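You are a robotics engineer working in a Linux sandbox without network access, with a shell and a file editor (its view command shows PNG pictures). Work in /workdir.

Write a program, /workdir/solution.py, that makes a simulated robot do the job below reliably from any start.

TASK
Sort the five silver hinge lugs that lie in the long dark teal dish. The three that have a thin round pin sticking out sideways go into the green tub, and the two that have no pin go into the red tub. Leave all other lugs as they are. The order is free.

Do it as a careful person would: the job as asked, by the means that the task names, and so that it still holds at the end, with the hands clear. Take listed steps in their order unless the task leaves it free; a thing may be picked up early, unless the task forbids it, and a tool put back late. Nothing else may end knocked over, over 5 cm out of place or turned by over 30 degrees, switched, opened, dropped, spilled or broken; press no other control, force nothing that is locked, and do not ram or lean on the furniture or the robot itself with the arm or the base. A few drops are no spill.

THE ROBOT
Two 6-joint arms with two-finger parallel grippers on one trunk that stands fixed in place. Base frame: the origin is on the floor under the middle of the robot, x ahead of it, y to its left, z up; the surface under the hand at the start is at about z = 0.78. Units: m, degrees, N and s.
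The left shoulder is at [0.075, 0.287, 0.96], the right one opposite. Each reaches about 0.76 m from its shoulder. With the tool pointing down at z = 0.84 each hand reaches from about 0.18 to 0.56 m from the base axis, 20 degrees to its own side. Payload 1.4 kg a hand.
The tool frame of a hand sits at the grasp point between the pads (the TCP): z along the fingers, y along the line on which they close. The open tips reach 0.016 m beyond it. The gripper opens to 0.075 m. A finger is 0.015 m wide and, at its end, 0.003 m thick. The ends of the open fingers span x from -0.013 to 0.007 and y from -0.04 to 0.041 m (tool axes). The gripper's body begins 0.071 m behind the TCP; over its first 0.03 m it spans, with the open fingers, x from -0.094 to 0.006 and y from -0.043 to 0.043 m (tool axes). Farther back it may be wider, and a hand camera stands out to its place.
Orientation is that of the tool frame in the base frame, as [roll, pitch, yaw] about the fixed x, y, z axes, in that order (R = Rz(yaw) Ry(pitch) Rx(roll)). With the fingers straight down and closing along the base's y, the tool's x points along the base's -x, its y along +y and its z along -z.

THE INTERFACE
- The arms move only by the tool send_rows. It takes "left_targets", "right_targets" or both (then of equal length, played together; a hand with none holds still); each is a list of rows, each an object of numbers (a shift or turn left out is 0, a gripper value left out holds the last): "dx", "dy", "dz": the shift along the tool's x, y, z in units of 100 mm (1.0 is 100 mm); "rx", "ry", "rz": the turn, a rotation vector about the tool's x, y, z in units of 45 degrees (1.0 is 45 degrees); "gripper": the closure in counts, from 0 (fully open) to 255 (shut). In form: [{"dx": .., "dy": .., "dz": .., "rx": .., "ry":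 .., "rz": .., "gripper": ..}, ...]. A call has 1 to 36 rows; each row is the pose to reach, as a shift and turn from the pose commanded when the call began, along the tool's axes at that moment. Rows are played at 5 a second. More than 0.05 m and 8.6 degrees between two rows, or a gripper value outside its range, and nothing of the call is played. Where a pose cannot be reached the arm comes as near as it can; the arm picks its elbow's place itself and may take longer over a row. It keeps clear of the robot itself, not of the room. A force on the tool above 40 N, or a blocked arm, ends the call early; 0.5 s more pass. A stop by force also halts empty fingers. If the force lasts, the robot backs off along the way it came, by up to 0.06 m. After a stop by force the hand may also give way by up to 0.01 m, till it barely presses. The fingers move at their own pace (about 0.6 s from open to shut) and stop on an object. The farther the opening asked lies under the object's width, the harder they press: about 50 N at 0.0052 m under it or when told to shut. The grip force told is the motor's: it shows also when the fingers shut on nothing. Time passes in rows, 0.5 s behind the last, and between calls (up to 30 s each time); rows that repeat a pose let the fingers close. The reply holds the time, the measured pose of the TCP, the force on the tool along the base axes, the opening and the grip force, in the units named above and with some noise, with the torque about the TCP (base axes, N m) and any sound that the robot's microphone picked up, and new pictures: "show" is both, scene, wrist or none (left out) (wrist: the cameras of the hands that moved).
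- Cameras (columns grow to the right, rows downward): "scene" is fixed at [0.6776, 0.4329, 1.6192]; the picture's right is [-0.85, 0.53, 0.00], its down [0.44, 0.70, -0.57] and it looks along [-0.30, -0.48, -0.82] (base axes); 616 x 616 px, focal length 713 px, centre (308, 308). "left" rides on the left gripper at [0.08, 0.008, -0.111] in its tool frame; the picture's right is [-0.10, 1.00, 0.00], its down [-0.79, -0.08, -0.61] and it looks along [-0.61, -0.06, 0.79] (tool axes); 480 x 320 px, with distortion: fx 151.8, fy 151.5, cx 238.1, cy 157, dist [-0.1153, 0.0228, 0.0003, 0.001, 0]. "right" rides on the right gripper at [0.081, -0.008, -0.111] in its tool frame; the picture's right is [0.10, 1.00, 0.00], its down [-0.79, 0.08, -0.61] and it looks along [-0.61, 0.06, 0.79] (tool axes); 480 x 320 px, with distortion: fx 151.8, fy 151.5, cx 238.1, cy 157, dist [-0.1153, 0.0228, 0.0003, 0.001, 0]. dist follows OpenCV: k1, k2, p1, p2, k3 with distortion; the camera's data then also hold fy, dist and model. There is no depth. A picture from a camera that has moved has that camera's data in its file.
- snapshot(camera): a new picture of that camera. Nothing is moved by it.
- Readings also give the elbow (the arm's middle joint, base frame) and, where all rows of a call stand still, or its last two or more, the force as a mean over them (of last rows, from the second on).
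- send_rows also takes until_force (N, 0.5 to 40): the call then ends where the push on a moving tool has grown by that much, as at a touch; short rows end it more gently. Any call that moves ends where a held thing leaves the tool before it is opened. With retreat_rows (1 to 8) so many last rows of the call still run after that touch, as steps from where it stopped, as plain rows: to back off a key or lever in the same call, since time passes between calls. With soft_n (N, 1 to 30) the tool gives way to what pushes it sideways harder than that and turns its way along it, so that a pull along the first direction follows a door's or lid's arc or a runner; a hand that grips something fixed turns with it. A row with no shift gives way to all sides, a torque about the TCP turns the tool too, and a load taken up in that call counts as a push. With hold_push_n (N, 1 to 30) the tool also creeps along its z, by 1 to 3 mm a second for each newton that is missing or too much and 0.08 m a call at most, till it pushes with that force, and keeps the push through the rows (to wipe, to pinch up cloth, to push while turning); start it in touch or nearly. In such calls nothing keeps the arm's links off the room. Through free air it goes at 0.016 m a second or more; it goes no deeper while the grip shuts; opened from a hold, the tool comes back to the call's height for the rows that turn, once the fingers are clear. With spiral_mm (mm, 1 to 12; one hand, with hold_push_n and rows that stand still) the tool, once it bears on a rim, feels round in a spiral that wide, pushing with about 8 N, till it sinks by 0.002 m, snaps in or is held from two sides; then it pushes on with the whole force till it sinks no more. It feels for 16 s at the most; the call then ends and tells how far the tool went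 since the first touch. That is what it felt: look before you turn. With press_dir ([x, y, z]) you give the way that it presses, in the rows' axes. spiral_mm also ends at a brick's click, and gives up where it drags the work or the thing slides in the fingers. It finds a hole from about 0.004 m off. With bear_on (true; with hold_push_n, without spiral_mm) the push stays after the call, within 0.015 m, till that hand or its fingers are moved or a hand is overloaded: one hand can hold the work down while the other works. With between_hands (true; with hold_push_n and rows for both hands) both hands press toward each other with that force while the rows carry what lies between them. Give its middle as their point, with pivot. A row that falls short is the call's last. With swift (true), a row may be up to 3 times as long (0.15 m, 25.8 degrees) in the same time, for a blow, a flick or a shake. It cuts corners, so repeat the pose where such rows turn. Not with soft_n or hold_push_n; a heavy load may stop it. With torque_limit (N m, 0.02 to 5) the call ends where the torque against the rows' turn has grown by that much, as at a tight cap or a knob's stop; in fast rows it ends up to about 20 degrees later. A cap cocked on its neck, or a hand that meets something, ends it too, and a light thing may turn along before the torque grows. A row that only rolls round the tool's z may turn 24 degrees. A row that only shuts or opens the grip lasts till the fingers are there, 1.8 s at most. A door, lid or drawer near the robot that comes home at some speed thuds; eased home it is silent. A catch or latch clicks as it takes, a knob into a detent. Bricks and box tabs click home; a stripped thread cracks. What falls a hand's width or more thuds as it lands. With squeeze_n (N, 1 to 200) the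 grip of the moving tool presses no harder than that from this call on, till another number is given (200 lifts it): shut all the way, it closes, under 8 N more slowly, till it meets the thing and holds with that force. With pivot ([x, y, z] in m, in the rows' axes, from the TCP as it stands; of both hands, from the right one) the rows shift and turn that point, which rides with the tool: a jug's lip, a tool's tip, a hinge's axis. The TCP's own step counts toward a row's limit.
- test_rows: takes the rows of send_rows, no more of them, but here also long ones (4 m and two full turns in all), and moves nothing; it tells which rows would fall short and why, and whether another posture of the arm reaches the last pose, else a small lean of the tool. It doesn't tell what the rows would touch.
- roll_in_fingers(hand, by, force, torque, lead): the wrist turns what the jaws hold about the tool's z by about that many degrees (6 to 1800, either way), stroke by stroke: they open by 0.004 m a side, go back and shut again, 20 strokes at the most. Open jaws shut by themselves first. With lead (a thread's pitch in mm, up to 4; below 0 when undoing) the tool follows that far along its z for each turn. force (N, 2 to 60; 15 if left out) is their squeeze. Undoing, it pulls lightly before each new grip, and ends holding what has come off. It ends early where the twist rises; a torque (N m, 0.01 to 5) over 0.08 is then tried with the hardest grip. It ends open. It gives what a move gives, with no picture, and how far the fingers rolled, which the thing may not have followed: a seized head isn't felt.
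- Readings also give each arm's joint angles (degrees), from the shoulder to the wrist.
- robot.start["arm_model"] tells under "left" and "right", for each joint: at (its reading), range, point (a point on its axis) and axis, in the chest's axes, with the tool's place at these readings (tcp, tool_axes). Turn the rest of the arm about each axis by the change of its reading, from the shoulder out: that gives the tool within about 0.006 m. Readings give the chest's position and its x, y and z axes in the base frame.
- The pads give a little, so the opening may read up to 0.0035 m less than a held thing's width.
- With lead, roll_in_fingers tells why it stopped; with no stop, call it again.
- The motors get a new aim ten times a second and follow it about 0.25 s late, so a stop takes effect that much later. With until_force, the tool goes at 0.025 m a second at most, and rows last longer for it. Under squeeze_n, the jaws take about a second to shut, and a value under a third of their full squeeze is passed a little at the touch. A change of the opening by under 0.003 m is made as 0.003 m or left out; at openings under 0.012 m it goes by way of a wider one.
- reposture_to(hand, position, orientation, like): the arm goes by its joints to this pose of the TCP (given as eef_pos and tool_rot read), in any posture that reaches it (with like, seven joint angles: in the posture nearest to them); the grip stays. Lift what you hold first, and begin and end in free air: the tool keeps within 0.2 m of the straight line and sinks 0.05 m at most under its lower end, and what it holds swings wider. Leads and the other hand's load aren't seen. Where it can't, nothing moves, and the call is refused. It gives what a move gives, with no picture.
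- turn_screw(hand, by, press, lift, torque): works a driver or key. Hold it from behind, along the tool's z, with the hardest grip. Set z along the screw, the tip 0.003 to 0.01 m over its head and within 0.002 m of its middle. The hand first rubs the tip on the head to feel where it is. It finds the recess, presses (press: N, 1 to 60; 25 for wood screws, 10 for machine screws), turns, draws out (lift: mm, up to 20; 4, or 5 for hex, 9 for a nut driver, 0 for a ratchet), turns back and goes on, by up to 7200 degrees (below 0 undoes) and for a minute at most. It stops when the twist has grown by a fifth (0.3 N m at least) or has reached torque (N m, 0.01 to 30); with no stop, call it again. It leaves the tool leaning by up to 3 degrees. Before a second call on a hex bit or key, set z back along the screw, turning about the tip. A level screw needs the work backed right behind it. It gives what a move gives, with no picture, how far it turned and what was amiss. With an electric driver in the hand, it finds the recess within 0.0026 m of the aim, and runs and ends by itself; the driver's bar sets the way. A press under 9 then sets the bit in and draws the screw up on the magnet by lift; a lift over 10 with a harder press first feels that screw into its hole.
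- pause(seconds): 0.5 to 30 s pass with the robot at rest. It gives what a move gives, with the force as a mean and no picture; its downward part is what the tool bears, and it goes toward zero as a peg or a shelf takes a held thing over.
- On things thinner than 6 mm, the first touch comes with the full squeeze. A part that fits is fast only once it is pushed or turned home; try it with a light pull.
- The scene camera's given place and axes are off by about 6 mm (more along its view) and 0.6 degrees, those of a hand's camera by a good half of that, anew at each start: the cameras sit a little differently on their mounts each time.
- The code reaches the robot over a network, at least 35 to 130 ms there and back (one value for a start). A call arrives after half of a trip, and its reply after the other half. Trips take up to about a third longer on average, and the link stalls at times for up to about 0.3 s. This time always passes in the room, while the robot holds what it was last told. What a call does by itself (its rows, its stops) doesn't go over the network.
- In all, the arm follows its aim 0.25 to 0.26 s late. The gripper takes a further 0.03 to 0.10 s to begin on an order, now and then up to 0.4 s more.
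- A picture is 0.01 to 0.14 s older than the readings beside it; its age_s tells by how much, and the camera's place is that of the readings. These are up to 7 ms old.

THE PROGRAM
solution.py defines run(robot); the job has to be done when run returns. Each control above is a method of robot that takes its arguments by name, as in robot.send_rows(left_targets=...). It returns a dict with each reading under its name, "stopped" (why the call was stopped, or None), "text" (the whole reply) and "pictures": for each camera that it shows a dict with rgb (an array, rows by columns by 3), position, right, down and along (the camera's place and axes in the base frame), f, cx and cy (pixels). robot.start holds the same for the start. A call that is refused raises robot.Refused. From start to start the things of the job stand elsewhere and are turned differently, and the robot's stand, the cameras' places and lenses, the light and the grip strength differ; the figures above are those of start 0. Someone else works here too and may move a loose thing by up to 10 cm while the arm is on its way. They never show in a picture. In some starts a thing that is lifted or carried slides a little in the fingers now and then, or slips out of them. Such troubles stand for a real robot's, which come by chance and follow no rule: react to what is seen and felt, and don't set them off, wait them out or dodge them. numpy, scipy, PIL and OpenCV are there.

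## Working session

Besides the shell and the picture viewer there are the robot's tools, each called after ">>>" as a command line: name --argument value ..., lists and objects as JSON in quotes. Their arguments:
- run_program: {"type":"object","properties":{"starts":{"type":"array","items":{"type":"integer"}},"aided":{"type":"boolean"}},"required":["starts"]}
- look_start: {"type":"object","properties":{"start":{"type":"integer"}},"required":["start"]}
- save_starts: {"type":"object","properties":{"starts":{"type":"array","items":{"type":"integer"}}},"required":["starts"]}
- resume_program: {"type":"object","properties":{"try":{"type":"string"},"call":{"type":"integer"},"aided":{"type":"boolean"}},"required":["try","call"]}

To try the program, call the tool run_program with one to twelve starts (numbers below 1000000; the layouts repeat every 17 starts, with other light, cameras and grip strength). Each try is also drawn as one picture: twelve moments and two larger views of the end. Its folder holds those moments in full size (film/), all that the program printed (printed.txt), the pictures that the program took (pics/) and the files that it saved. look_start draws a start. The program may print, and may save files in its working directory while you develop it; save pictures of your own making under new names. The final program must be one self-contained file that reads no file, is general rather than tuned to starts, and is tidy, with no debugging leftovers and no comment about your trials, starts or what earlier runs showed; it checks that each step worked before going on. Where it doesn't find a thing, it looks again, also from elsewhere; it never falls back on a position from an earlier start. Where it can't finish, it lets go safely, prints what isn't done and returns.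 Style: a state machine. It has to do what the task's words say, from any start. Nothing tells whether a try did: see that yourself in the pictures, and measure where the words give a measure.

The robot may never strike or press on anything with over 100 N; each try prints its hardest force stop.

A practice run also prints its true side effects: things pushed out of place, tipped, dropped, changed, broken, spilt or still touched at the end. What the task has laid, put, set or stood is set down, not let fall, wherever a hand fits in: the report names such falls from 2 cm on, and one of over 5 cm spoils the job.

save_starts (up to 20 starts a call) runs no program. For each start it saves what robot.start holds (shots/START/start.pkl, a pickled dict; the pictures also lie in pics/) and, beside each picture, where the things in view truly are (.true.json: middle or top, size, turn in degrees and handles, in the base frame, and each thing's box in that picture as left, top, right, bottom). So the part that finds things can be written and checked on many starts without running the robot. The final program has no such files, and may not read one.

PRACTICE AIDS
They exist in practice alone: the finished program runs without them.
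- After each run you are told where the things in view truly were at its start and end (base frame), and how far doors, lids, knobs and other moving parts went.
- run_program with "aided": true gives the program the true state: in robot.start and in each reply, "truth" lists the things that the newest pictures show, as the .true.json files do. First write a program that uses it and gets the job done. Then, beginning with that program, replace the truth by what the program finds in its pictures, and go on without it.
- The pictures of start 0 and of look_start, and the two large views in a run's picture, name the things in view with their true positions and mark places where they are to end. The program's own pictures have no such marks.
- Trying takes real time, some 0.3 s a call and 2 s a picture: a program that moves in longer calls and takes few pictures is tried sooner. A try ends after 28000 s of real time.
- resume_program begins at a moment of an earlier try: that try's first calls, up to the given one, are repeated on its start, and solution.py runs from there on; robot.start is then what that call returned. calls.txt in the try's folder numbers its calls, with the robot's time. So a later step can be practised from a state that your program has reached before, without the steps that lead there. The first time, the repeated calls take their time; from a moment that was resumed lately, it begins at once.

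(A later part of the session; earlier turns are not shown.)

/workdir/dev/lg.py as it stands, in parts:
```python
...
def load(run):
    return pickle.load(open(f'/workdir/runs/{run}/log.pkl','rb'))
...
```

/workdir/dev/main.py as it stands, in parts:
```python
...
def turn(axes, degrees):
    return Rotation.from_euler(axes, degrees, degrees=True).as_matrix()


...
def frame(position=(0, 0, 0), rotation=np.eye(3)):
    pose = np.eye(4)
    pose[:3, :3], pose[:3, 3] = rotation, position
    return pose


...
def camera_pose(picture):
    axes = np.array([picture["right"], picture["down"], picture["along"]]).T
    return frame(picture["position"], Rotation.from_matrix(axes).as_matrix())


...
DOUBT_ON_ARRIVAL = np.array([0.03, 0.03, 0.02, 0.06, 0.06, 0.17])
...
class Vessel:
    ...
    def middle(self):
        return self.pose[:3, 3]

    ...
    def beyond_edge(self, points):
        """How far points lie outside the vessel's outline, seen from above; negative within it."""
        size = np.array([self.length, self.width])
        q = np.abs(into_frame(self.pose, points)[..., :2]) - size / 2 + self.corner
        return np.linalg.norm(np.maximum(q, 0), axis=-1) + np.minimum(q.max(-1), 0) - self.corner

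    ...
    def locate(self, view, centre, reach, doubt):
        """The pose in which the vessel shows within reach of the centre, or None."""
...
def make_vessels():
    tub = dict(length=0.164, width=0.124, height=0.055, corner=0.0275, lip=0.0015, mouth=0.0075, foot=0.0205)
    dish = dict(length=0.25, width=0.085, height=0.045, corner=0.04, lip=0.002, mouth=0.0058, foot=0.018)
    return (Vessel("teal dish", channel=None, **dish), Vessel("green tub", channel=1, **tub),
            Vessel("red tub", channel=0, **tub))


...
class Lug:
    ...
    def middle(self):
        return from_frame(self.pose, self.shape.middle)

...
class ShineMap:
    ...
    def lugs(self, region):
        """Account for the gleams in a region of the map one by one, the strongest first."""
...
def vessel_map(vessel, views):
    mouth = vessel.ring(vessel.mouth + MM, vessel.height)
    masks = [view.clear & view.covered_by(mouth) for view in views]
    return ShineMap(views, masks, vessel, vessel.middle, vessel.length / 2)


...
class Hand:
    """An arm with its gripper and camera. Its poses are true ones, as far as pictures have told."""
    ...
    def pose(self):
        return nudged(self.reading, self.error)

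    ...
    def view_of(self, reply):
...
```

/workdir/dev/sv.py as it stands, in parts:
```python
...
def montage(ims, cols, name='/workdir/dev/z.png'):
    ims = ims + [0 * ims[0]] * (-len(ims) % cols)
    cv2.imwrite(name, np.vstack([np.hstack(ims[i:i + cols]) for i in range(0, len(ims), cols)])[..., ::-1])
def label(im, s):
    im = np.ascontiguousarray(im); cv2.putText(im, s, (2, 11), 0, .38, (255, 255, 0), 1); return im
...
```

>>> run_program --starts '[100,101,102,103,104,105,106,107,108,109,110,111]'

```text
start 100: the program ran to its end; ended at 342 s after 197 calls; force stops 0; side effects: none; picture: runs/015_start100/film.png
truly, at the start (base frame, m): hinge lug middle [0.385, 0.084, 0.792], turned -90.0 degrees; good tub middle [0.549, 0.174, 0.807], turned -110.0 degrees; hinge lug middle [0.385, 0.0, 0.792], turned -90.0 degrees; hinge lug middle [0.385, -0.084, 0.792], turned -90.0 degrees; pinless hinge lug middle [0.39, 0.042, 0.792], turned -90.0 degrees; scrap tub middle [0.551, -0.13, 0.807], turned -106.0 degrees; pinless hinge lug middle [0.39, -0.042, 0.792], turned -90.0 degrees; dark teal weighing dish middle [0.39, 0.0, 0.802], turned -90.0 degrees; hinge lug middle [0.441, 0.487, 0.808], turned 80.0 degrees; mirrored hinge lug middle [0.398, 0.534, 0.788], turned -172.0 degrees; hinge lug middle [0.438, 0.461, 0.808], turned 158.0 degrees; hinge lug middle [0.444, 0.464, 0.802], turned 34.0 degrees; hinge lug middle [0.43, 0.476, 0.781], turned 114.0 degrees; hinge lug middle [0.439, 0.518, 0.8], turned 131.0 degrees; hinge lug middle [0.429, 0.53, 0.793], turned -19.0 degrees; hinge lug middle [0.425, 0.548, 0.798], turned -35.0 degrees
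truly, at the end (base frame, m): good tub middle [0.549, 0.174, 0.807], turned -110.0 degrees; hinge lug middle [0.549, 0.201, 0.792], turned -84.0 degrees; pinless hinge lug middle [0.542, -0.149, 0.792], turned -89.0 degrees; scrap tub middle [0.551, -0.13, 0.807], turned -106.0 degrees; pinless hinge lug middle [0.558, -0.117, 0.792], turned -158.0 degrees; hinge lug middle [0.438, 0.461, 0.808], turned 158.0 degrees; hinge lug middle [0.444, 0.464, 0.802], turned 34.0 degrees; hinge lug middle [0.462, 0.463, 0.814], turned 107.0 degrees; hinge lug middle [0.441, 0.487, 0.808], turned 80.0 degrees; hinge lug middle [0.447, 0.453, 0.781], turned -154.0 degrees; hinge lug middle [0.43, 0.476, 0.781], turned 114.0 degrees; hinge lug middle [0.482, 0.437, 0.806], turned -125.0 degrees; hinge lug middle [0.482, 0.435, 0.796], turned 138.0 degrees; hinge lug middle [0.469, 0.451, 0.793], turned -81.0 degrees; hinge lug middle [0.445, 0.488, 0.796], turned -36.0 degrees; hinge lug middle [0.462, 0.495, 0.803], turned 97.0 degrees
truly, parts that move: count key slides from 0 (shut) to 5 (open) mm: -0 at the start, -0 to -0 on the way, -0 at the end; reset key slides from 0 (shut) to 5 (open) mm: -0 at the start, -0 to -0 on the way, -0 at the end
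Done: 3 of 3 lugs seen in the green tub.
Done: 2 of 2 lugs seen in the red tub.

start 101: the program ran to its end; ended at 328 s after 201 calls; force stops 0; side effects: none; picture: runs/015_start101/film.png
truly, at the start (base frame, m): hinge lug middle [0.385, 0.084, 0.792], turned -90.0 degrees; good tub middle [0.556, 0.126, 0.807], turned 71.0 degrees; hinge lug middle [0.385, 0.0, 0.792], turned -90.0 degrees; hinge lug middle [0.385, -0.084, 0.792], turned -90.0 degrees; pinless hinge lug middle [0.39, 0.042, 0.792], turned -90.0 degrees; scrap tub middle [0.516, -0.162, 0.807], turned 93.0 degrees; pinless hinge lug middle [0.39, -0.042, 0.792], turned -90.0 degrees; dark teal weighing dish middle [0.39, 0.0, 0.802], turned -90.0 degrees; hinge lug middle [0.44, 0.487, 0.808], turned 80.0 degrees; hinge lug middle [0.438, 0.461, 0.808], turned 158.0 degrees; mirrored hinge lug middle [0.398, 0.534, 0.788], turned -172.0 degrees; hinge lug middle [0.444, 0.464, 0.802], turned 34.0 degrees; hinge lug middle [0.43, 0.477, 0.781], turned 114.0 degrees; hinge lug middle [0.462, 0.463, 0.814], turned 107.0 degrees; hinge lug middle [0.439, 0.518, 0.8], turned 131.0 degrees; hinge lug middle [0.462, 0.495, 0.803], turned 97.0 degrees
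truly, at the end (base frame, m): hinge lug middle [0.553, 0.116, 0.792], turned -95.0 degrees; good tub middle [0.556, 0.126, 0.807], turned 70.0 degrees; hinge lug middle [0.556, 0.153, 0.792], turned -90.0 degrees; hinge lug middle [0.526, 0.102, 0.792], turned -110.0 degrees; pinless hinge lug middle [0.511, -0.159, 0.792], turned -89.0 degrees; scrap tub middle [0.516, -0.162, 0.807], turned 93.0 degrees; pinless hinge lug middle [0.521, -0.194, 0.792], turned -132.0 degrees; hinge lug middle [0.438, 0.461, 0.808], turned 158.0 degrees; hinge lug middle [0.444, 0.464, 0.802], turned 34.0 degrees; hinge lug middle [0.462, 0.463, 0.814], turned 107.0 degrees; hinge lug middle [0.447, 0.453, 0.781], turned -154.0 degrees; hinge lug middle [0.43, 0.477, 0.781], turned 114.0 degrees; hinge lug middle [0.482, 0.437, 0.806], turned -125.0 degrees; hinge lug middle [0.482, 0.435, 0.796], turned 138.0 degrees; hinge lug middle [0.469, 0.451, 0.793], turned -81.0 degrees; hinge lug middle [0.482, 0.444, 0.785], turned -127.0 degrees
truly, parts that move: count key slides from 0 (shut) to 5 (open) mm: -0 at the start, -0 to -0 on the way, -0 at the end; reset key slides from 0 (shut) to 5 (open) mm: -0 at the start, -0 to -0 on the way, -0 at the end
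Done: 3 of 3 lugs seen in the green tub.
Done: 2 of 2 lugs seen in the red tub.

start 102: the program ran to its end; ended at 374 s after 204 calls; force stops 0; side effects: none; picture: runs/015_start102/film.png
truly, at the start (base frame, m): hinge lug middle [0.385, 0.084, 0.792], turned -90.0 degrees; good tub middle [0.563, 0.168, 0.807], turned 178.0 degrees; hinge lug middle [0.385, 0.0, 0.792], turned -90.0 degrees; hinge lug middle [0.385, -0.084, 0.792], turned -90.0 degrees; pinless hinge lug middle [0.39, 0.042, 0.792], turned -90.0 degrees; scrap tub middle [0.581, -0.136, 0.807], turned -103.0 degrees; pinless hinge lug middle [0.39, -0.042, 0.792], turned -90.0 degrees; dark teal weighing dish middle [0.39, 0.0, 0.802], turned -90.0 degrees; hinge lug middle [0.438, 0.461, 0.808], turned 158.0 degrees; hinge lug middle [0.482, 0.435, 0.796], turned 138.0 degrees; hinge lug middle [0.462, 0.463, 0.814], turned 107.0 degrees; hinge lug middle [0.482, 0.437, 0.806], turned -125.0 degrees; hinge lug middle [0.444, 0.464, 0.802], turned 34.0 degrees; hinge lug middle [0.447, 0.453, 0.781], turned -154.0 degrees; hinge lug middle [0.469, 0.451, 0.793], turned -81.0 degrees; hinge lug middle [0.441, 0.487, 0.808], turned 80.0 degrees
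truly, at the end (base frame, m): hinge lug middle [0.556, 0.163, 0.792], turned -94.0 degrees; good tub middle [0.563, 0.168, 0.807], turned 178.0 degrees; hinge lug middle [0.517, 0.161, 0.792], turned -107.0 degrees; hinge lug middle [0.59, 0.17, 0.792], turned -91.0 degrees; pinless hinge lug middle [0.571, -0.168, 0.792], turned -91.0 degrees; scrap tub middle [0.581, -0.136, 0.807], turned -103.0 degrees; pinless hinge lug middle [0.594, -0.125, 0.792], turned -75.0 degrees; hinge lug middle [0.438, 0.461, 0.808], turned 158.0 degrees; hinge lug middle [0.444, 0.464, 0.802], turned 34.0 degrees; hinge lug middle [0.462, 0.463, 0.814], turned 107.0 degrees; hinge lug middle [0.441, 0.487, 0.808], turned 80.0 degrees; hinge lug middle [0.447, 0.453, 0.781], turned -154.0 degrees; hinge lug middle [0.43, 0.476, 0.781], turned 114.0 degrees; hinge lug middle [0.482, 0.437, 0.806], turned -125.0 degrees; hinge lug middle [0.482, 0.435, 0.796], turned 138.0 degrees; hinge lug middle [0.469, 0.451, 0.793], turned -81.0 degrees
truly, parts that move: count key slides from 0 (shut) to 5 (open) mm: -0 at the start, -0 to -0 on the way, -0 at the end; reset key slides from 0 (shut) to 5 (open) mm: -0 at the start, -0 to -0 on the way, -0 at the end
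Done: 3 of 3 lugs seen in the green tub.
Done: 2 of 2 lugs seen in the red tub.

start 103: the program ran to its end; ended at 323 s after 209 calls; force stops 0; side effects: none; picture: runs/015_start103/film.png
truly, at the start (base frame, m): hinge lug middle [0.385, 0.084, 0.792], turned -90.0 degrees; good tub middle [0.538, 0.099, 0.807], turned -173.0 degrees; hinge lug middle [0.385, 0.0, 0.792], turned -90.0 degrees; hinge lug middle [0.385, -0.084, 0.792], turned -90.0 degrees; pinless hinge lug middle [0.39, 0.042, 0.792], turned -90.0 degrees; scrap tub middle [0.563, -0.151, 0.807], turned -96.0 degrees; pinless hinge lug middle [0.39, -0.042, 0.792], turned -90.0 degrees; dark teal weighing dish middle [0.39, 0.0, 0.802], turned -90.0 degrees; hinge lug middle [0.438, 0.461, 0.808], turned 158.0 degrees; hinge lug middle [0.482, 0.435, 0.796], turned 138.0 degrees; hinge lug middle [0.482, 0.437, 0.806], turned -125.0 degrees; hinge lug middle [0.462, 0.463, 0.814], turned 107.0 degrees; hinge lug middle [0.444, 0.464, 0.802], turned 34.0 degrees; hinge lug middle [0.447, 0.453, 0.781], turned -154.0 degrees; hinge lug middle [0.469, 0.451, 0.793], turned -81.0 degrees; hinge lug middle [0.44, 0.487, 0.808], turned 80.0 degrees
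truly, at the end (base frame, m): hinge lug middle [0.531, 0.101, 0.792], turned -77.0 degrees; good tub middle [0.538, 0.099, 0.807], turned -173.0 degrees; hinge lug middle [0.509, 0.077, 0.792], turned -115.0 degrees; hinge lug middle [0.563, 0.106, 0.792], turned -92.0 degrees; pinless hinge lug middle [0.572, -0.162, 0.792], turned -91.0 degrees; scrap tub middle [0.563, -0.151, 0.807], turned -96.0 degrees; pinless hinge lug middle [0.559, -0.124, 0.792], turned -91.0 degrees; hinge lug middle [0.438, 0.461, 0.808], turned 158.0 degrees; hinge lug middle [0.444, 0.464, 0.802], turned 34.0 degrees; hinge lug middle [0.462, 0.463, 0.814], turned 107.0 degrees; hinge lug middle [0.44, 0.487, 0.808], turned 80.0 degrees; hinge lug middle [0.447, 0.453, 0.781], turned -154.0 degrees; hinge lug middle [0.43, 0.477, 0.781], turned 114.0 degrees; hinge lug middle [0.482, 0.437, 0.806], turned -125.0 degrees; hinge lug middle [0.469, 0.451, 0.793], turned -81.0 degrees; hinge lug middle [0.482, 0.435, 0.796], turned 138.0 degrees
truly, parts that move: count key slides from 0 (shut) to 5 (open) mm: -0 at the start, -0 to -0 on the way, -0 at the end; reset key slides from 0 (shut) to 5 (open) mm: -0 at the start, -0 to -0 on the way, -0 at the end
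Done: 3 of 3 lugs seen in the green tub.
Done: 2 of 2 lugs seen in the red tub.

start 104: the program ran to its end; ended at 377 s after 208 calls; force stops 0; side effects: none; picture: runs/015_start104/film.png
truly, at the start (base frame, m): hinge lug middle [0.435, 0.084, 0.792], turned -90.0 degrees; good tub middle [0.6, 0.132, 0.807], turned -178.0 degrees; hinge lug middle [0.435, 0.0, 0.792], turned -90.0 degrees; hinge lug middle [0.435, -0.084, 0.792], turned -90.0 degrees; pinless hinge lug middle [0.44, 0.042, 0.792], turned -90.0 degrees; scrap tub middle [0.614, -0.058, 0.807], turned -78.0 degrees; pinless hinge lug middle [0.44, -0.042, 0.792], turned -90.0 degrees; dark teal weighing dish middle [0.44, 0.0, 0.802], turned -90.0 degrees; hinge lug middle [0.488, 0.461, 0.808], turned 158.0 degrees; hinge lug middle [0.494, 0.464, 0.802], turned 34.0 degrees; hinge lug middle [0.532, 0.435, 0.796], turned 138.0 degrees; hinge lug middle [0.512, 0.463, 0.814], turned 107.0 degrees; hinge lug middle [0.497, 0.453, 0.781], turned -154.0 degrees; hinge lug middle [0.532, 0.437, 0.806], turned -125.0 degrees; hinge lug middle [0.48, 0.476, 0.781], turned 114.0 degrees; hinge lug middle [0.519, 0.451, 0.793], turned -81.0 degrees
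truly, at the end (base frame, m): hinge lug middle [0.563, 0.134, 0.792], turned -92.0 degrees; good tub middle [0.6, 0.132, 0.807], turned -178.0 degrees; hinge lug middle [0.605, 0.134, 0.792], turned -68.0 degrees; hinge lug middle [0.578, 0.111, 0.792], turned -128.0 degrees; pinless hinge lug middle [0.609, -0.093, 0.792], turned -105.0 degrees; scrap tub middle [0.614, -0.058, 0.807], turned -78.0 degrees; pinless hinge lug middle [0.633, -0.037, 0.792], turned 14.0 degrees; hinge lug middle [0.488, 0.461, 0.808], turned 158.0 degrees; hinge lug middle [0.494, 0.464, 0.802], turned 34.0 degrees; hinge lug middle [0.491, 0.487, 0.808], turned 80.0 degrees; hinge lug middle [0.48, 0.476, 0.781], turned 114.0 degrees; hinge lug middle [0.497, 0.453, 0.781], turned -154.0 degrees; hinge lug middle [0.512, 0.463, 0.814], turned 107.0 degrees; hinge lug middle [0.532, 0.437, 0.806], turned -125.0 degrees; hinge lug middle [0.519, 0.451, 0.793], turned -81.0 degrees; hinge lug middle [0.512, 0.495, 0.803], turned 97.0 degrees
truly, parts that move: count key slides from 0 (shut) to 5 (open) mm: -0 at the start, -0 to -0 on the way, -0 at the end; reset key slides from 0 (shut) to 5 (open) mm: -0 at the start, -0 to -0 on the way, -0 at the end; seven key slides from 0 (shut) to 2 (open) mm: -0 at the start, -0 to -0 on the way, -0 at the end; eight key slides from 0 (shut) to 2 (open) mm: -0 at the start, -0 to -0 on the way, -0 at the end; nine key slides from 0 (shut) to 2 (open) mm: -0 at the start, -0 to -0 on the way, -0 at the end; power key slides from 0 (shut) to 2 (open) mm: -0 at the start, -0 to -0 on the way, -0 at the end
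Done: 3 of 3 lugs seen in the green tub.
Done: 2 of 2 lugs seen in the red tub.

start 105: the program ran to its end; ended at 336 s after 208 calls; force stops 0; side effects: none; picture: runs/015_start105/film.png
truly, at the start (base frame, m): hinge lug middle [0.385, 0.084, 0.792], turned -90.0 degrees; good tub middle [0.544, 0.143, 0.807], turned -69.0 degrees; hinge lug middle [0.385, 0.0, 0.792], turned -90.0 degrees; hinge lug middle [0.385, -0.084, 0.792], turned -90.0 degrees; pinless hinge lug middle [0.39, 0.042, 0.792], turned -90.0 degrees; scrap tub middle [0.565, -0.168, 0.807], turned -93.0 degrees; pinless hinge lug middle [0.39, -0.042, 0.792], turned -90.0 degrees; hinge lug middle [0.441, 0.487, 0.808], turned 80.0 degrees; hinge lug middle [0.438, 0.461, 0.808], turned 158.0 degrees; mirrored hinge lug middle [0.398, 0.534, 0.788], turned -172.0 degrees; hinge lug middle [0.444, 0.464, 0.802], turned 34.0 degrees; hinge lug middle [0.43, 0.476, 0.781], turned 114.0 degrees; dark teal weighing dish middle [0.39, 0.0, 0.802], turned -90.0 degrees; hinge lug middle [0.462, 0.463, 0.814], turned 107.0 degrees; hinge lug middle [0.439, 0.518, 0.8], turned 131.0 degrees; hinge lug middle [0.462, 0.495, 0.803], turned 97.0 degrees
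truly, at the end (base frame, m): hinge lug middle [0.535, 0.142, 0.792], turned -91.0 degrees; good tub middle [0.544, 0.143, 0.807], turned -69.0 degrees; hinge lug middle [0.555, 0.119, 0.792], turned -149.0 degrees; hinge lug middle [0.535, 0.174, 0.792], turned -163.0 degrees; pinless hinge lug middle [0.574, -0.178, 0.792], turned -88.0 degrees; scrap tub middle [0.565, -0.168, 0.807], turned -93.0 degrees; pinless hinge lug middle [0.558, -0.14, 0.792], turned -167.0 degrees; hinge lug middle [0.438, 0.461, 0.808], turned 158.0 degrees; hinge lug middle [0.444, 0.464, 0.802], turned 34.0 degrees; hinge lug middle [0.462, 0.463, 0.814], turned 107.0 degrees; hinge lug middle [0.441, 0.487, 0.808], turned 80.0 degrees; hinge lug middle [0.447, 0.453, 0.781], turned -154.0 degrees; hinge lug middle [0.43, 0.476, 0.781], turned 114.0 degrees; hinge lug middle [0.482, 0.437, 0.806], turned -125.0 degrees; hinge lug middle [0.469, 0.451, 0.793], turned -81.0 degrees; hinge lug middle [0.482, 0.435, 0.796], turned 138.0 degrees
truly, parts that move: count key slides from 0 (shut) to 5 (open) mm: -0 at the start, -0 to -0 on the way, -0 at the end; reset key slides from 0 (shut) to 5 (open) mm: -0 at the start, -0 to -0 on the way, -0 at the end
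Done: 3 of 3 lugs seen in the green tub.
Done: 2 of 2 lugs seen in the red tub.

start 106: the program ran to its end; ended at 2629 s after 873 calls; force stops 1, the hardest at 40 N; side effects: none; picture: runs/015_start106/film.png
truly, at the start (base frame, m): hinge lug middle [0.385, 0.134, 0.792], turned -90.0 degrees; good tub middle [0.55, 0.197, 0.807], turned 23.0 degrees; hinge lug middle [0.385, 0.05, 0.792], turned -90.0 degrees; hinge lug middle [0.385, -0.034, 0.792], turned -90.0 degrees; pinless hinge lug middle [0.39, 0.092, 0.792], turned -90.0 degrees; scrap tub middle [0.574, -0.033, 0.807], turned -95.0 degrees; pinless hinge lug middle [0.39, 0.008, 0.792], turned -90.0 degrees; dark teal weighing dish middle [0.39, 0.05, 0.802], turned -90.0 degrees; hinge lug middle [0.482, 0.485, 0.796], turned 138.0 degrees; hinge lug middle [0.438, 0.511, 0.808], turned 158.0 degrees; hinge lug middle [0.482, 0.487, 0.806], turned -125.0 degrees; hinge lug middle [0.462, 0.513, 0.814], turned 107.0 degrees; hinge lug middle [0.444, 0.514, 0.802], turned 34.0 degrees; hinge lug middle [0.447, 0.503, 0.781], turned -154.0 degrees; hinge lug middle [0.469, 0.501, 0.793], turned -81.0 degrees
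truly, at the end (base frame, m): hinge lug middle [0.574, -0.01, 0.792], turned 157.0 degrees; good tub middle [0.55, 0.197, 0.807], turned 23.0 degrees; hinge lug middle [0.519, 0.188, 0.792], turned -83.0 degrees; hinge lug middle [0.569, -0.034, 0.792], turned 160.0 degrees; pinless hinge lug middle [0.558, -0.057, 0.792], turned -158.0 degrees; scrap tub middle [0.57, -0.034, 0.807], turned -98.0 degrees; pinless hinge lug middle [0.57, -0.066, 0.792], turned -145.0 degrees; hinge lug middle [0.462, 0.513, 0.814], turned 107.0 degrees; hinge lug middle [0.447, 0.503, 0.781], turned -154.0 degrees; hinge lug middle [0.482, 0.487, 0.806], turned -125.0 degrees; hinge lug middle [0.482, 0.485, 0.796], turned 138.0 degrees; hinge lug middle [0.469, 0.501, 0.793], turned -81.0 degrees; hinge lug middle [0.483, 0.494, 0.785], turned -127.0 degrees; hinge lug middle [0.458, 0.515, 0.788], turned -75.0 degrees; hinge lug middle [0.496, 0.493, 0.795], turned 113.0 degrees; hinge lug middle [0.481, 0.519, 0.795], turned 115.0 degrees
truly, parts that move: count key slides from 0 (shut) to 5 (open) mm: -0 at the start, -0 to -0 on the way, -0 at the end; reset key slides from 0 (shut) to 5 (open) mm: -0 at the start, -0 to -0 on the way, -0 at the end
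SET_DOWN: the rim of the red tub does not show where it was
CARRY: the rim of the red tub does not show
SET_DOWN: the rim of the red tub does not show where it was
PLAN: there is no way to take the lug
SET_DOWN: stopped in row 4 (left hand): the force on the tool passed its limit at 40 N (the readings are from after the stop); the commanded pose is now the measured one
SET_DOWN: the lug did not get down to the floor of the red tub
PLAN: there is no way to take the lug
PLAN: there is no way to take the lug
PLAN: there is no way to take the lug
PLAN: there is no way to take the lug
PLAN: there is no way to take the lug
PLAN: there is no way to take the lug
PLAN: there is no way to take the lug
PLAN: there is no way to take the lug
PLAN: there is no way to take the lug
PLAN: there is no way to take the lug
PLAN: there is no way to take the lug
PLAN: there is no way to take the lug
PLAN: there is no way to take the lug
PLAN: there is no way to take the lug
NOT DONE: 1 of 3 lugs seen in the green tub.
Done: 2 of 2 lugs seen in the red tub.
NOT DONE: a lug for the green tub was last seen in the red tub.
NOT DONE: a lug for the green tub was last seen in the red tub.

start 107: the program ran to its end; ended at 366 s after 205 calls; force stops 0; side effects: none; picture: runs/015_start107/film.png
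truly, at the start (base frame, m): hinge lug middle [0.435, 0.134, 0.792], turned -90.0 degrees; good tub middle [0.598, 0.245, 0.807], turned -169.0 degrees; hinge lug middle [0.435, 0.05, 0.792], turned -90.0 degrees; hinge lug middle [0.435, -0.034, 0.792], turned -90.0 degrees; pinless hinge lug middle [0.44, 0.092, 0.792], turned -90.0 degrees; scrap tub middle [0.61, -0.1, 0.807], turned 16.0 degrees; pinless hinge lug middle [0.44, 0.008, 0.792], turned -90.0 degrees; dark teal weighing dish middle [0.44, 0.05, 0.802], turned -90.0 degrees; reset key middle [0.748, -0.098, 0.826], slid to -0.0 (shut 0.0, open 0.005); count key middle [0.748, -0.066, 0.826], slid to -0.0 (shut 0.0, open 0.005); tub tally counter middle [0.76, -0.08, 0.801], turned -90.0 degrees
truly, at the end (base frame, m): hinge lug middle [0.568, 0.232, 0.792], turned -96.0 degrees; good tub middle [0.598, 0.245, 0.807], turned -169.0 degrees; hinge lug middle [0.613, 0.251, 0.792], turned -56.0 degrees; hinge lug middle [0.607, 0.228, 0.792], turned -177.0 degrees; pinless hinge lug middle [0.596, -0.114, 0.792], turned -71.0 degrees; scrap tub middle [0.61, -0.1, 0.807], turned 16.0 degrees; pinless hinge lug middle [0.572, -0.122, 0.792], turned -71.0 degrees; hinge lug middle [0.488, 0.511, 0.808], turned 158.0 degrees; hinge lug middle [0.494, 0.514, 0.802], turned 34.0 degrees; hinge lug middle [0.497, 0.503, 0.781], turned -154.0 degrees; hinge lug middle [0.49, 0.537, 0.808], turned 80.0 degrees; hinge lug middle [0.512, 0.513, 0.814], turned 107.0 degrees; hinge lug middle [0.48, 0.527, 0.781], turned 114.0 degrees; hinge lug middle [0.532, 0.487, 0.806], turned -125.0 degrees; hinge lug middle [0.532, 0.485, 0.796], turned 138.0 degrees; hinge lug middle [0.519, 0.501, 0.793], turned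 -81.0 degrees
truly, parts that move: reset key slides from 0 (shut) to 5 (open) mm: -0 at the start, -0 to -0 on the way, -0 at the end; count key slides from 0 (shut) to 5 (open) mm: -0 at the start, -0 to -0 on the way, -0 at the end
Done: 3 of 3 lugs seen in the green tub.
Done: 2 of 2 lugs seen in the red tub.

start 108: the program ran to its end; ended at 331 s after 213 calls; force stops 0; side effects: none; picture: runs/015_start108/film.png
truly, at the start (base frame, m): hinge lug middle [0.335, 0.084, 0.792], turned -90.0 degrees; good tub middle [0.502, 0.123, 0.807], turned 9.0 degrees; hinge lug middle [0.335, 0.0, 0.792], turned -90.0 degrees; hinge lug middle [0.335, -0.084, 0.792], turned -90.0 degrees; pinless hinge lug middle [0.34, 0.042, 0.792], turned -90.0 degrees; scrap tub middle [0.512, -0.139, 0.807], turned -9.0 degrees; pinless hinge lug middle [0.34, -0.042, 0.792], turned -90.0 degrees; dark teal weighing dish middle [0.34, 0.0, 0.802], turned -90.0 degrees; count key middle [0.648, -0.116, 0.826], slid to -0.0 (shut 0.0, open 0.005); reset key middle [0.648, -0.148, 0.826], slid to -0.0 (shut 0.0, open 0.005)
truly, at the end (base frame, m): hinge lug middle [0.493, 0.113, 0.792], turned -94.0 degrees; good tub middle [0.502, 0.123, 0.807], turned 9.0 degrees; hinge lug middle [0.53, 0.118, 0.792], turned -90.0 degrees; hinge lug middle [0.472, 0.098, 0.792], turned -92.0 degrees; pinless hinge lug middle [0.507, -0.146, 0.792], turned -90.0 degrees; scrap tub middle [0.512, -0.139, 0.807], turned -9.0 degrees; pinless hinge lug middle [0.541, -0.153, 0.792], turned -91.0 degrees; hinge lug middle [0.432, 0.435, 0.796], turned 138.0 degrees; hinge lug middle [0.446, 0.443, 0.795], turned 113.0 degrees; hinge lug middle [0.472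, 0.435, 0.786], turned -73.0 degrees; hinge lug middle [0.471, 0.463, 0.797], turned -88.0 degrees; hinge lug middle [0.481, 0.439, 0.783], turned 46.0 degrees; hinge lug middle [0.493, 0.433, 0.788], turned -173.0 degrees; hinge lug middle [0.493, 0.461, 0.797], turned -68.0 degrees; hinge lug middle [0.505, 0.482, 0.81], turned -8.0 degrees; hinge lug middle [0.483, 0.507, 0.806], turned 84.0 degrees
truly, parts that move: count key slides from 0 (shut) to 5 (open) mm: -0 at the start, -0 to -0 on the way, -0 at the end; reset key slides from 0 (shut) to 5 (open) mm: -0 at the start, -0 to -0 on the way, -0 at the end
Done: 3 of 3 lugs seen in the green tub.
Done: 2 of 2 lugs seen in the red tub.

start 109: the program ran to its end; ended at 321 s after 203 calls; force stops 0; side effects: none; picture: runs/015_start109/film.png
truly, at the start (base frame, m): hinge lug middle [0.335, 0.134, 0.792], turned -90.0 degrees; good tub middle [0.498, 0.187, 0.807], turned 28.0 degrees; hinge lug middle [0.335, 0.05, 0.792], turned -90.0 degrees; hinge lug middle [0.335, -0.034, 0.792], turned -90.0 degrees; pinless hinge lug middle [0.34, 0.092, 0.792], turned -90.0 degrees; scrap tub middle [0.51, -0.049, 0.807], turned 93.0 degrees; pinless hinge lug middle [0.34, 0.008, 0.792], turned -90.0 degrees; dark teal weighing dish middle [0.34, 0.05, 0.802], turned -90.0 degrees; hinge lug middle [0.432, 0.485, 0.796], turned 138.0 degrees; hinge lug middle [0.432, 0.487, 0.806], turned -125.0 degrees; hinge lug middle [0.388, 0.511, 0.808], turned 158.0 degrees; hinge lug middle [0.412, 0.513, 0.814], turned 107.0 degrees; hinge lug middle [0.397, 0.503, 0.781], turned -154.0 degrees; hinge lug middle [0.394, 0.514, 0.802], turned 34.0 degrees; reset key middle [0.648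, -0.098, 0.826], slid to -0.0 (shut 0.0, open 0.005); count key middle [0.648, -0.066, 0.826], slid to -0.0 (shut 0.0, open 0.005)
truly, at the end (base frame, m): hinge lug middle [0.485, 0.188, 0.792], turned -125.0 degrees; good tub middle [0.498, 0.187, 0.807], turned 28.0 degrees; hinge lug middle [0.524, 0.193, 0.792], turned -91.0 degrees; hinge lug middle [0.458, 0.17, 0.792], turned -65.0 degrees; pinless hinge lug middle [0.495, -0.05, 0.792], turned -150.0 degrees; scrap tub middle [0.51, -0.049, 0.807], turned 93.0 degrees; pinless hinge lug middle [0.516, -0.023, 0.792], turned -61.0 degrees; hinge lug middle [0.388, 0.511, 0.808], turned 158.0 degrees; hinge lug middle [0.412, 0.513, 0.814], turned 107.0 degrees; hinge lug middle [0.432, 0.487, 0.806], turned -125.0 degrees; hinge lug middle [0.394, 0.514, 0.802], turned 34.0 degrees; hinge lug middle [0.432, 0.485, 0.796], turned 138.0 degrees; hinge lug middle [0.397, 0.503, 0.781], turned -154.0 degrees; hinge lug middle [0.419, 0.501, 0.793], turned -81.0 degrees; hinge lug middle [0.391, 0.537, 0.808], turned 80.0 degrees; hinge lug middle [0.433, 0.494, 0.785], turned -127.0 degrees
truly, parts that move: reset key slides from 0 (shut) to 5 (open) mm: -0 at the start, -0 to -0 on the way, -0 at the end; count key slides from 0 (shut) to 5 (open) mm: -0 at the start, -0 to -0 on the way, -0 at the end
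Done: 3 of 3 lugs seen in the green tub.
Done: 2 of 2 lugs seen in the red tub.

start 110: the program ran to its end; ended at 343 s after 214 calls; force stops 0; side effects: none; picture: runs/015_start110/film.png
truly, at the start (base frame, m): hinge lug middle [0.385, 0.084, 0.792], turned -90.0 degrees; good tub middle [0.552, 0.147, 0.807], turned -94.0 degrees; hinge lug middle [0.385, 0.0, 0.792], turned -90.0 degrees; hinge lug middle [0.385, -0.084, 0.792], turned -90.0 degrees; pinless hinge lug middle [0.39, 0.042, 0.792], turned -90.0 degrees; scrap tub middle [0.547, -0.162, 0.807], turned 97.0 degrees; pinless hinge lug middle [0.39, -0.042, 0.792], turned -90.0 degrees; dark teal weighing dish middle [0.39, 0.0, 0.802], turned -90.0 degrees; hinge lug middle [0.438, 0.461, 0.808], turned 158.0 degrees; hinge lug middle [0.482, 0.435, 0.796], turned 138.0 degrees; hinge lug middle [0.482, 0.437, 0.806], turned -125.0 degrees; hinge lug middle [0.462, 0.463, 0.814], turned 107.0 degrees; hinge lug middle [0.444, 0.464, 0.802], turned 34.0 degrees; hinge lug middle [0.447, 0.453, 0.781], turned -154.0 degrees; hinge lug middle [0.469, 0.451, 0.793], turned -81.0 degrees; hinge lug middle [0.43, 0.476, 0.781], turned 114.0 degrees
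truly, at the end (base frame, m): hinge lug middle [0.542, 0.142, 0.792], turned -91.0 degrees; good tub middle [0.552, 0.147, 0.807], turned -94.0 degrees; hinge lug middle [0.568, 0.173, 0.792], turned -86.0 degrees; hinge lug middle [0.534, 0.173, 0.792], turned -87.0 degrees; pinless hinge lug middle [0.541, -0.16, 0.792], turned -91.0 degrees; scrap tub middle [0.547, -0.162, 0.807], turned 97.0 degrees; pinless hinge lug middle [0.569, -0.193, 0.792], turned -94.0 degrees; hinge lug middle [0.438, 0.461, 0.808], turned 158.0 degrees; hinge lug middle [0.444, 0.464, 0.802], turned 34.0 degrees; hinge lug middle [0.462, 0.463, 0.814], turned 107.0 degrees; hinge lug middle [0.441, 0.487, 0.808], turned 80.0 degrees; hinge lug middle [0.447, 0.453, 0.781], turned -154.0 degrees; hinge lug middle [0.482, 0.437, 0.806], turned -125.0 degrees; hinge lug middle [0.469, 0.451, 0.793], turned -81.0 degrees; hinge lug middle [0.482, 0.435, 0.796], turned 138.0 degrees; hinge lug middle [0.462, 0.495, 0.803], turned 97.0 degrees
truly, parts that move: count key slides from 0 (shut) to 5 (open) mm: -0 at the start, -0 to -0 on the way, -0 at the end; reset key slides from 0 (shut) to 5 (open) mm: -0 at the start, -0 to -0 on the way, -0 at the end
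Done: 3 of 3 lugs seen in the green tub.
Done: 2 of 2 lugs seen in the red tub.

start 111: the program ran to its end; ended at 369 s after 207 calls; force stops 0; side effects: none; picture: runs/015_start111/film.png
truly, at the start (base frame, m): hinge lug middle [0.435, 0.134, 0.792], turned -90.0 degrees; good tub middle [0.597, 0.162, 0.807], turned -110.0 degrees; hinge lug middle [0.435, 0.05, 0.792], turned -90.0 degrees; hinge lug middle [0.435, -0.034, 0.792], turned -90.0 degrees; pinless hinge lug middle [0.44, 0.092, 0.792], turned -90.0 degrees; scrap tub middle [0.598, -0.039, 0.807], turned 3.0 degrees; pinless hinge lug middle [0.44, 0.008, 0.792], turned -90.0 degrees; hinge lug middle [0.49, 0.537, 0.808], turned 80.0 degrees; hinge lug middle [0.488, 0.511, 0.808], turned 158.0 degrees; hinge lug middle [0.48, 0.527, 0.781], turned 114.0 degrees; hinge lug middle [0.494, 0.514, 0.802], turned 34.0 degrees; hinge lug middle [0.512, 0.513, 0.814], turned 107.0 degrees; hinge lug middle [0.512, 0.545, 0.803], turned 97.0 degrees; hinge lug middle [0.486, 0.568, 0.79], turned -140.0 degrees; dark teal weighing dish middle [0.44, 0.05, 0.802], turned -90.0 degrees; hinge lug middle [0.531, 0.558, 0.796], turned 144.0 degrees
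truly, at the end (base frame, m): hinge lug middle [0.589, 0.155, 0.792], turned -107.0 degrees; good tub middle [0.597, 0.162, 0.807], turned -110.0 degrees; hinge lug middle [0.613, 0.184, 0.792], turned -85.0 degrees; hinge lug middle [0.569, 0.138, 0.792], turned -105.0 degrees; pinless hinge lug middle [0.584, -0.049, 0.792], turned -63.0 degrees; scrap tub middle [0.598, -0.039, 0.807], turned 3.0 degrees; pinless hinge lug middle [0.558, -0.051, 0.792], turned -82.0 degrees; hinge lug middle [0.497, 0.503, 0.781], turned -154.0 degrees; hinge lug middle [0.512, 0.513, 0.814], turned 107.0 degrees; hinge lug middle [0.532, 0.487, 0.806], turned -125.0 degrees; hinge lug middle [0.532, 0.485, 0.796], turned 138.0 degrees; hinge lug middle [0.519, 0.501, 0.793], turned -81.0 degrees; hinge lug middle [0.532, 0.494, 0.785], turned -127.0 degrees; hinge lug middle [0.531, 0.519, 0.795], turned 115.0 degrees; hinge lug middle [0.546, 0.493, 0.795], turned 113.0 degrees; dark teal weighing dish middle [0.44, 0.05, 0.802], turned -90.0 degrees
truly, parts that move: count key slides from 0 (shut) to 5 (open) mm: -0 at the start, -0 to -0 on the way, -0 at the end; reset key slides from 0 (shut) to 5 (open) mm: -0 at the start, -0 to -0 on the way, -0 at the end
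Done: 3 of 3 lugs seen in the green tub.
Done: 2 of 2 lugs seen in the red tub.
```

```bash
cd /workdir && ls runs/015_start106 runs/015_start106/film | head -30 | tr '\n' ' '; ls runs/015_start106/pics | grep png | sed 's/.png//; s/_left/L/; s/_right/R/; s/_scene/S/' | head -150 | tr '\n' ' '; ls runs/015_start106/pics | head -8; cat runs/015_start106/pics/$(ls runs/015_start106/pics | grep json | sed -n 10p) | cut -c1-600
```

```text
runs/015_start106: calls.txt film film.png pics printed.txt solution.py  runs/015_start106/film: 00_0s.png 01_93s.png 02_172s.png 03_343s.png 04_636s.png 05_1012s.png 06_1211s.png 07_1498s.png 08_1924s.png 09_2223s.png 10_2379s.png 11_2629s.png 000L 000R 000S 003S 009L 010L 012L 015L 017L 020L 024L 037L 041L 052L 055L 057L 060L 064R 065R 070R 081R 084R 097R 099R 103L 105L 108L 112L 122L 125L 134L 136L 139L 141L 145R 149R 161R 165R 168S 170R 171S 173R 176R 187R 189R 191R 195L 197L 199L 202L 206L 219L 222L 225S 226L 229L 232L 243R 245R 247R 250R 252R 254R 257L 262L 273L 276L 288L 290L 292L 296R 298R 300R 304S 309L 311L 313L 317R 319R 321R 325L 327L 329L 332L 334L 336L 338L 342L 354L 359S 361L 364L 369S 371L 374L 383R 385R 387R 390R 392R 394R 397S 402L 404L 406L 409R 411R 413R 417L 419L 421L 424R 426R 428R 432L 436L 447L 450L 462L 464L 466L 470R 472R 474R 477S 482L 484L 486L 489R 491R 493R 497L 499L 501L 504R 506R 508R 512S 517L 519L 521L 524R 526R 528R 532L 534L 536L 539R 541R 543R 000_left.json
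000_left.png
000_right.json
000_right.png
000_scene.json
000_scene.png
003_scene.json
003_scene.png
{"position": [0.2648, 0.1409, 0.9482], "right": [0.0927, 0.9934, 0.0677], "down": [0.4305, -0.1013, 0.8969], "along": [0.8978, -0.054, -0.4371], "f": 151.8, "cx": 238.1, "cy": 157.0, "fy": 151.5, "dist": [-0.1153, 0.0228, 0.0003, 0.001, 0], "model": "radial", "age_s": 0.087}
```

```bash
cd /workdir && cat > dev/pm.py <<'EOF'
from sv import *
ims=[]
for c in sys.argv[2:]:
    f=glob.glob(f'/workdir/runs/{sys.argv[1]}/pics/{int(c):03d}_*.png')[0]; im=cv2.imread(f)[...,::-1]
    ims.append(label(cv2.resize(im[10:190,140:340],None,fx=1.8,fy=1.8,interpolation=cv2.INTER_CUBIC),f.split('/')[-1]))
montage(ims,4)
EOF
python3 dev/pm.py 015_start106 97 161 165 176 187 189 191 197 243 247 290 298
```

```text
(no output)
```

View /workdir/dev/z.png

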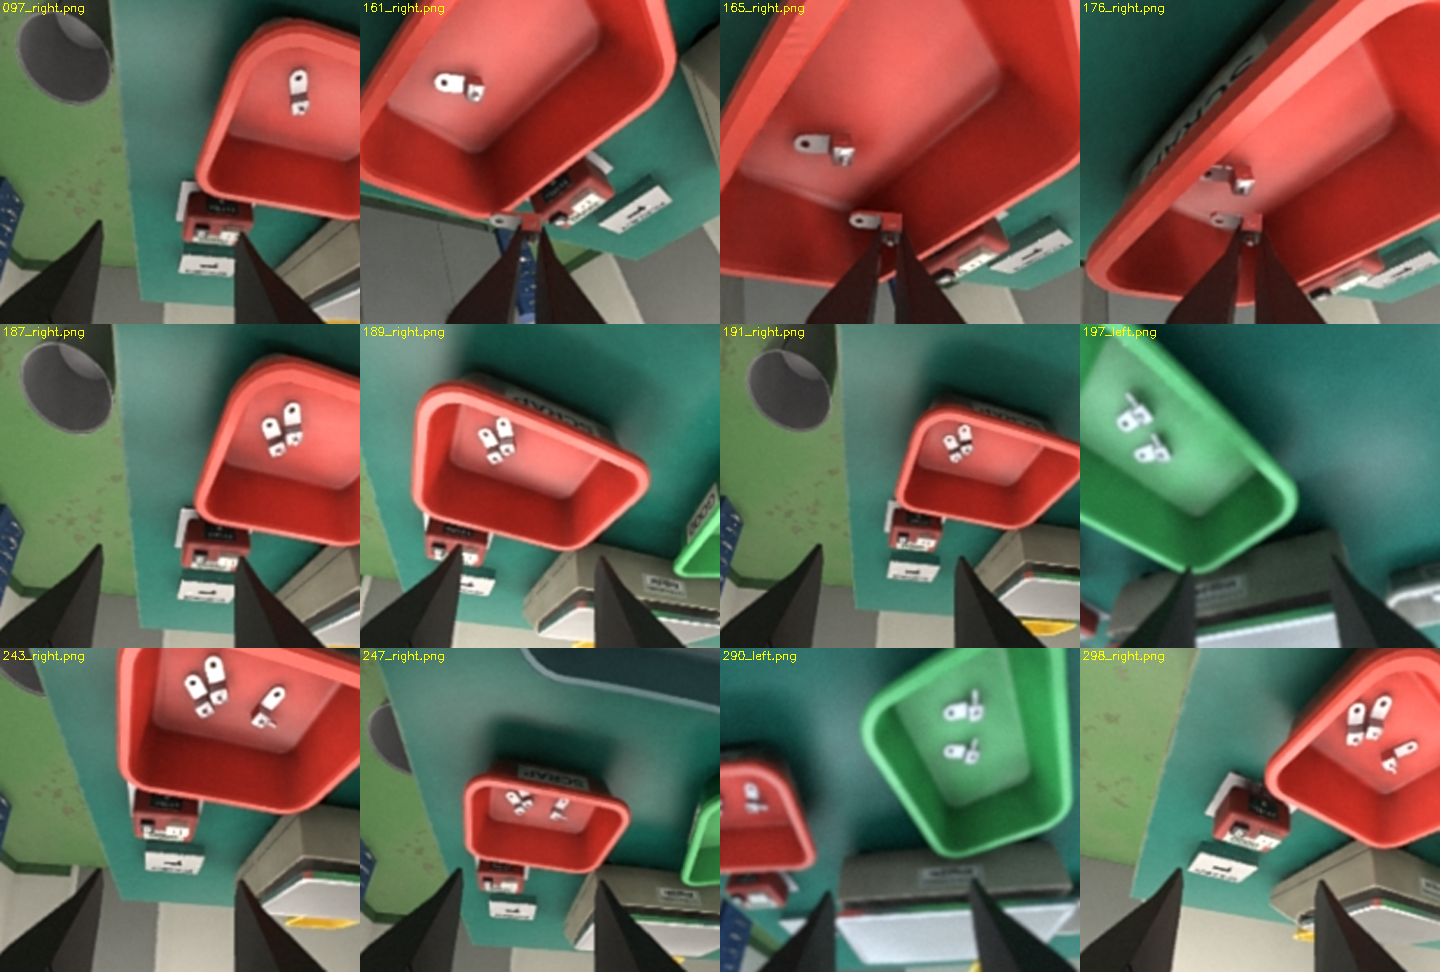

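```bash
cd /workdir && cat > dev/rp.py <<'EOF'
from sv import *
import json
def pview(run,c,opening=.075):
    f=glob.glob(f'/workdir/runs/{run}/pics/{c:03d}_*.png')[0]; p=json.load(open(f[:-3]+'json')); p['rgb']=cv2.imread(f)[...,::-1]
    side=f.split('_')[-1][:-4]; import types
    h=Hand(types.SimpleNamespace(start=pickle.load(open('/workdir/shots/0/start.pkl','rb'))),side); h.reply=dict(h.reply,**{side+'_width':opening})
    v=h.view_of({'pictures':{side:p}}); v.pose=camera_pose(p); return v
def aligned(run,c,ves):
    v=pview(run,c); seen=ves.locate(v,ves.middle,.13,DOUBT_ON_ARRIVAL); v.pose=ves.pose@np.linalg.inv(seen)@v.pose; return v
if __name__=='__main__':
    d,g,r=make_vessels(); g.pose=frame((.55,.197,.78),turn('z',23)); r.pose=frame((.574,-.033,.78),turn('z',-95))
    for ves,cs in ((r,(97,99)),(g,(134,136)),(r,(187,189,191)),(g,(195,197,199)),(r,(243,245,247)),(r,(296,298,300)),(r,(383,385,387)),(r,(470,472,474))):
        m=vessel_map(ves,[aligned('015_start106',c,ves) for c in cs])
        print(cs,[f'{l.pin_evidence:+.0f} {(l.middle[:2]*1e3).astype(int)} g{l.gain:.0f} m{l.match:.2f} u{l.pose[2,2]:.1f}' for l in m.lugs(ves.beyond_edge(m.plane)<-.01)])
EOF
export OMP_NUM_THREADS=1 OPENBLAS_NUM_THREADS=1; python3 dev/rp.py
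```

```text
(97, 99) ['-15 [565 -53] g218 m0.96 u1.0']
(134, 136) ['+7 [522 191] g269 m0.98 u1.0', '+1 [549 187] g254 m0.97 u1.0']
(187, 189, 191) ['+19 [577 -62] g276 m0.87 u1.0', '-13 [565 -53] g167 m0.96 u1.0']
(195, 197, 199) ['+3 [550 187] g261 m0.96 u1.0', '+11 [523 191] g277 m0.97 u1.0']
(243, 245, 247) ['+20 [577 -62] g261 m0.87 u1.0', '-14 [565 -53] g127 m0.96 u1.0', '+5 [579 -13] g227 m0.95 u1.0']
(296, 298, 300) ['+21 [577 -61] g279 m0.87 u1.0', '-16 [565 -53] g163 m0.96 u1.0', '+9 [579 -13] g257 m0.95 u1.0']
(383, 385, 387) ['+5 [579 -13] g254 m0.90 u1.0', '+21 [577 -62] g274 m0.87 u1.0', '+9 [557 -28] g224 m0.96 u1.0', '-12 [565 -53] g153 m0.95 u1.0']
(470, 472, 474) ['+21 [577 -62] g267 m0.87 u1.0', '+8 [579 -13] g251 m0.95 u1.0', '-13 [564 -53] g171 m0.96 u1.0']
```

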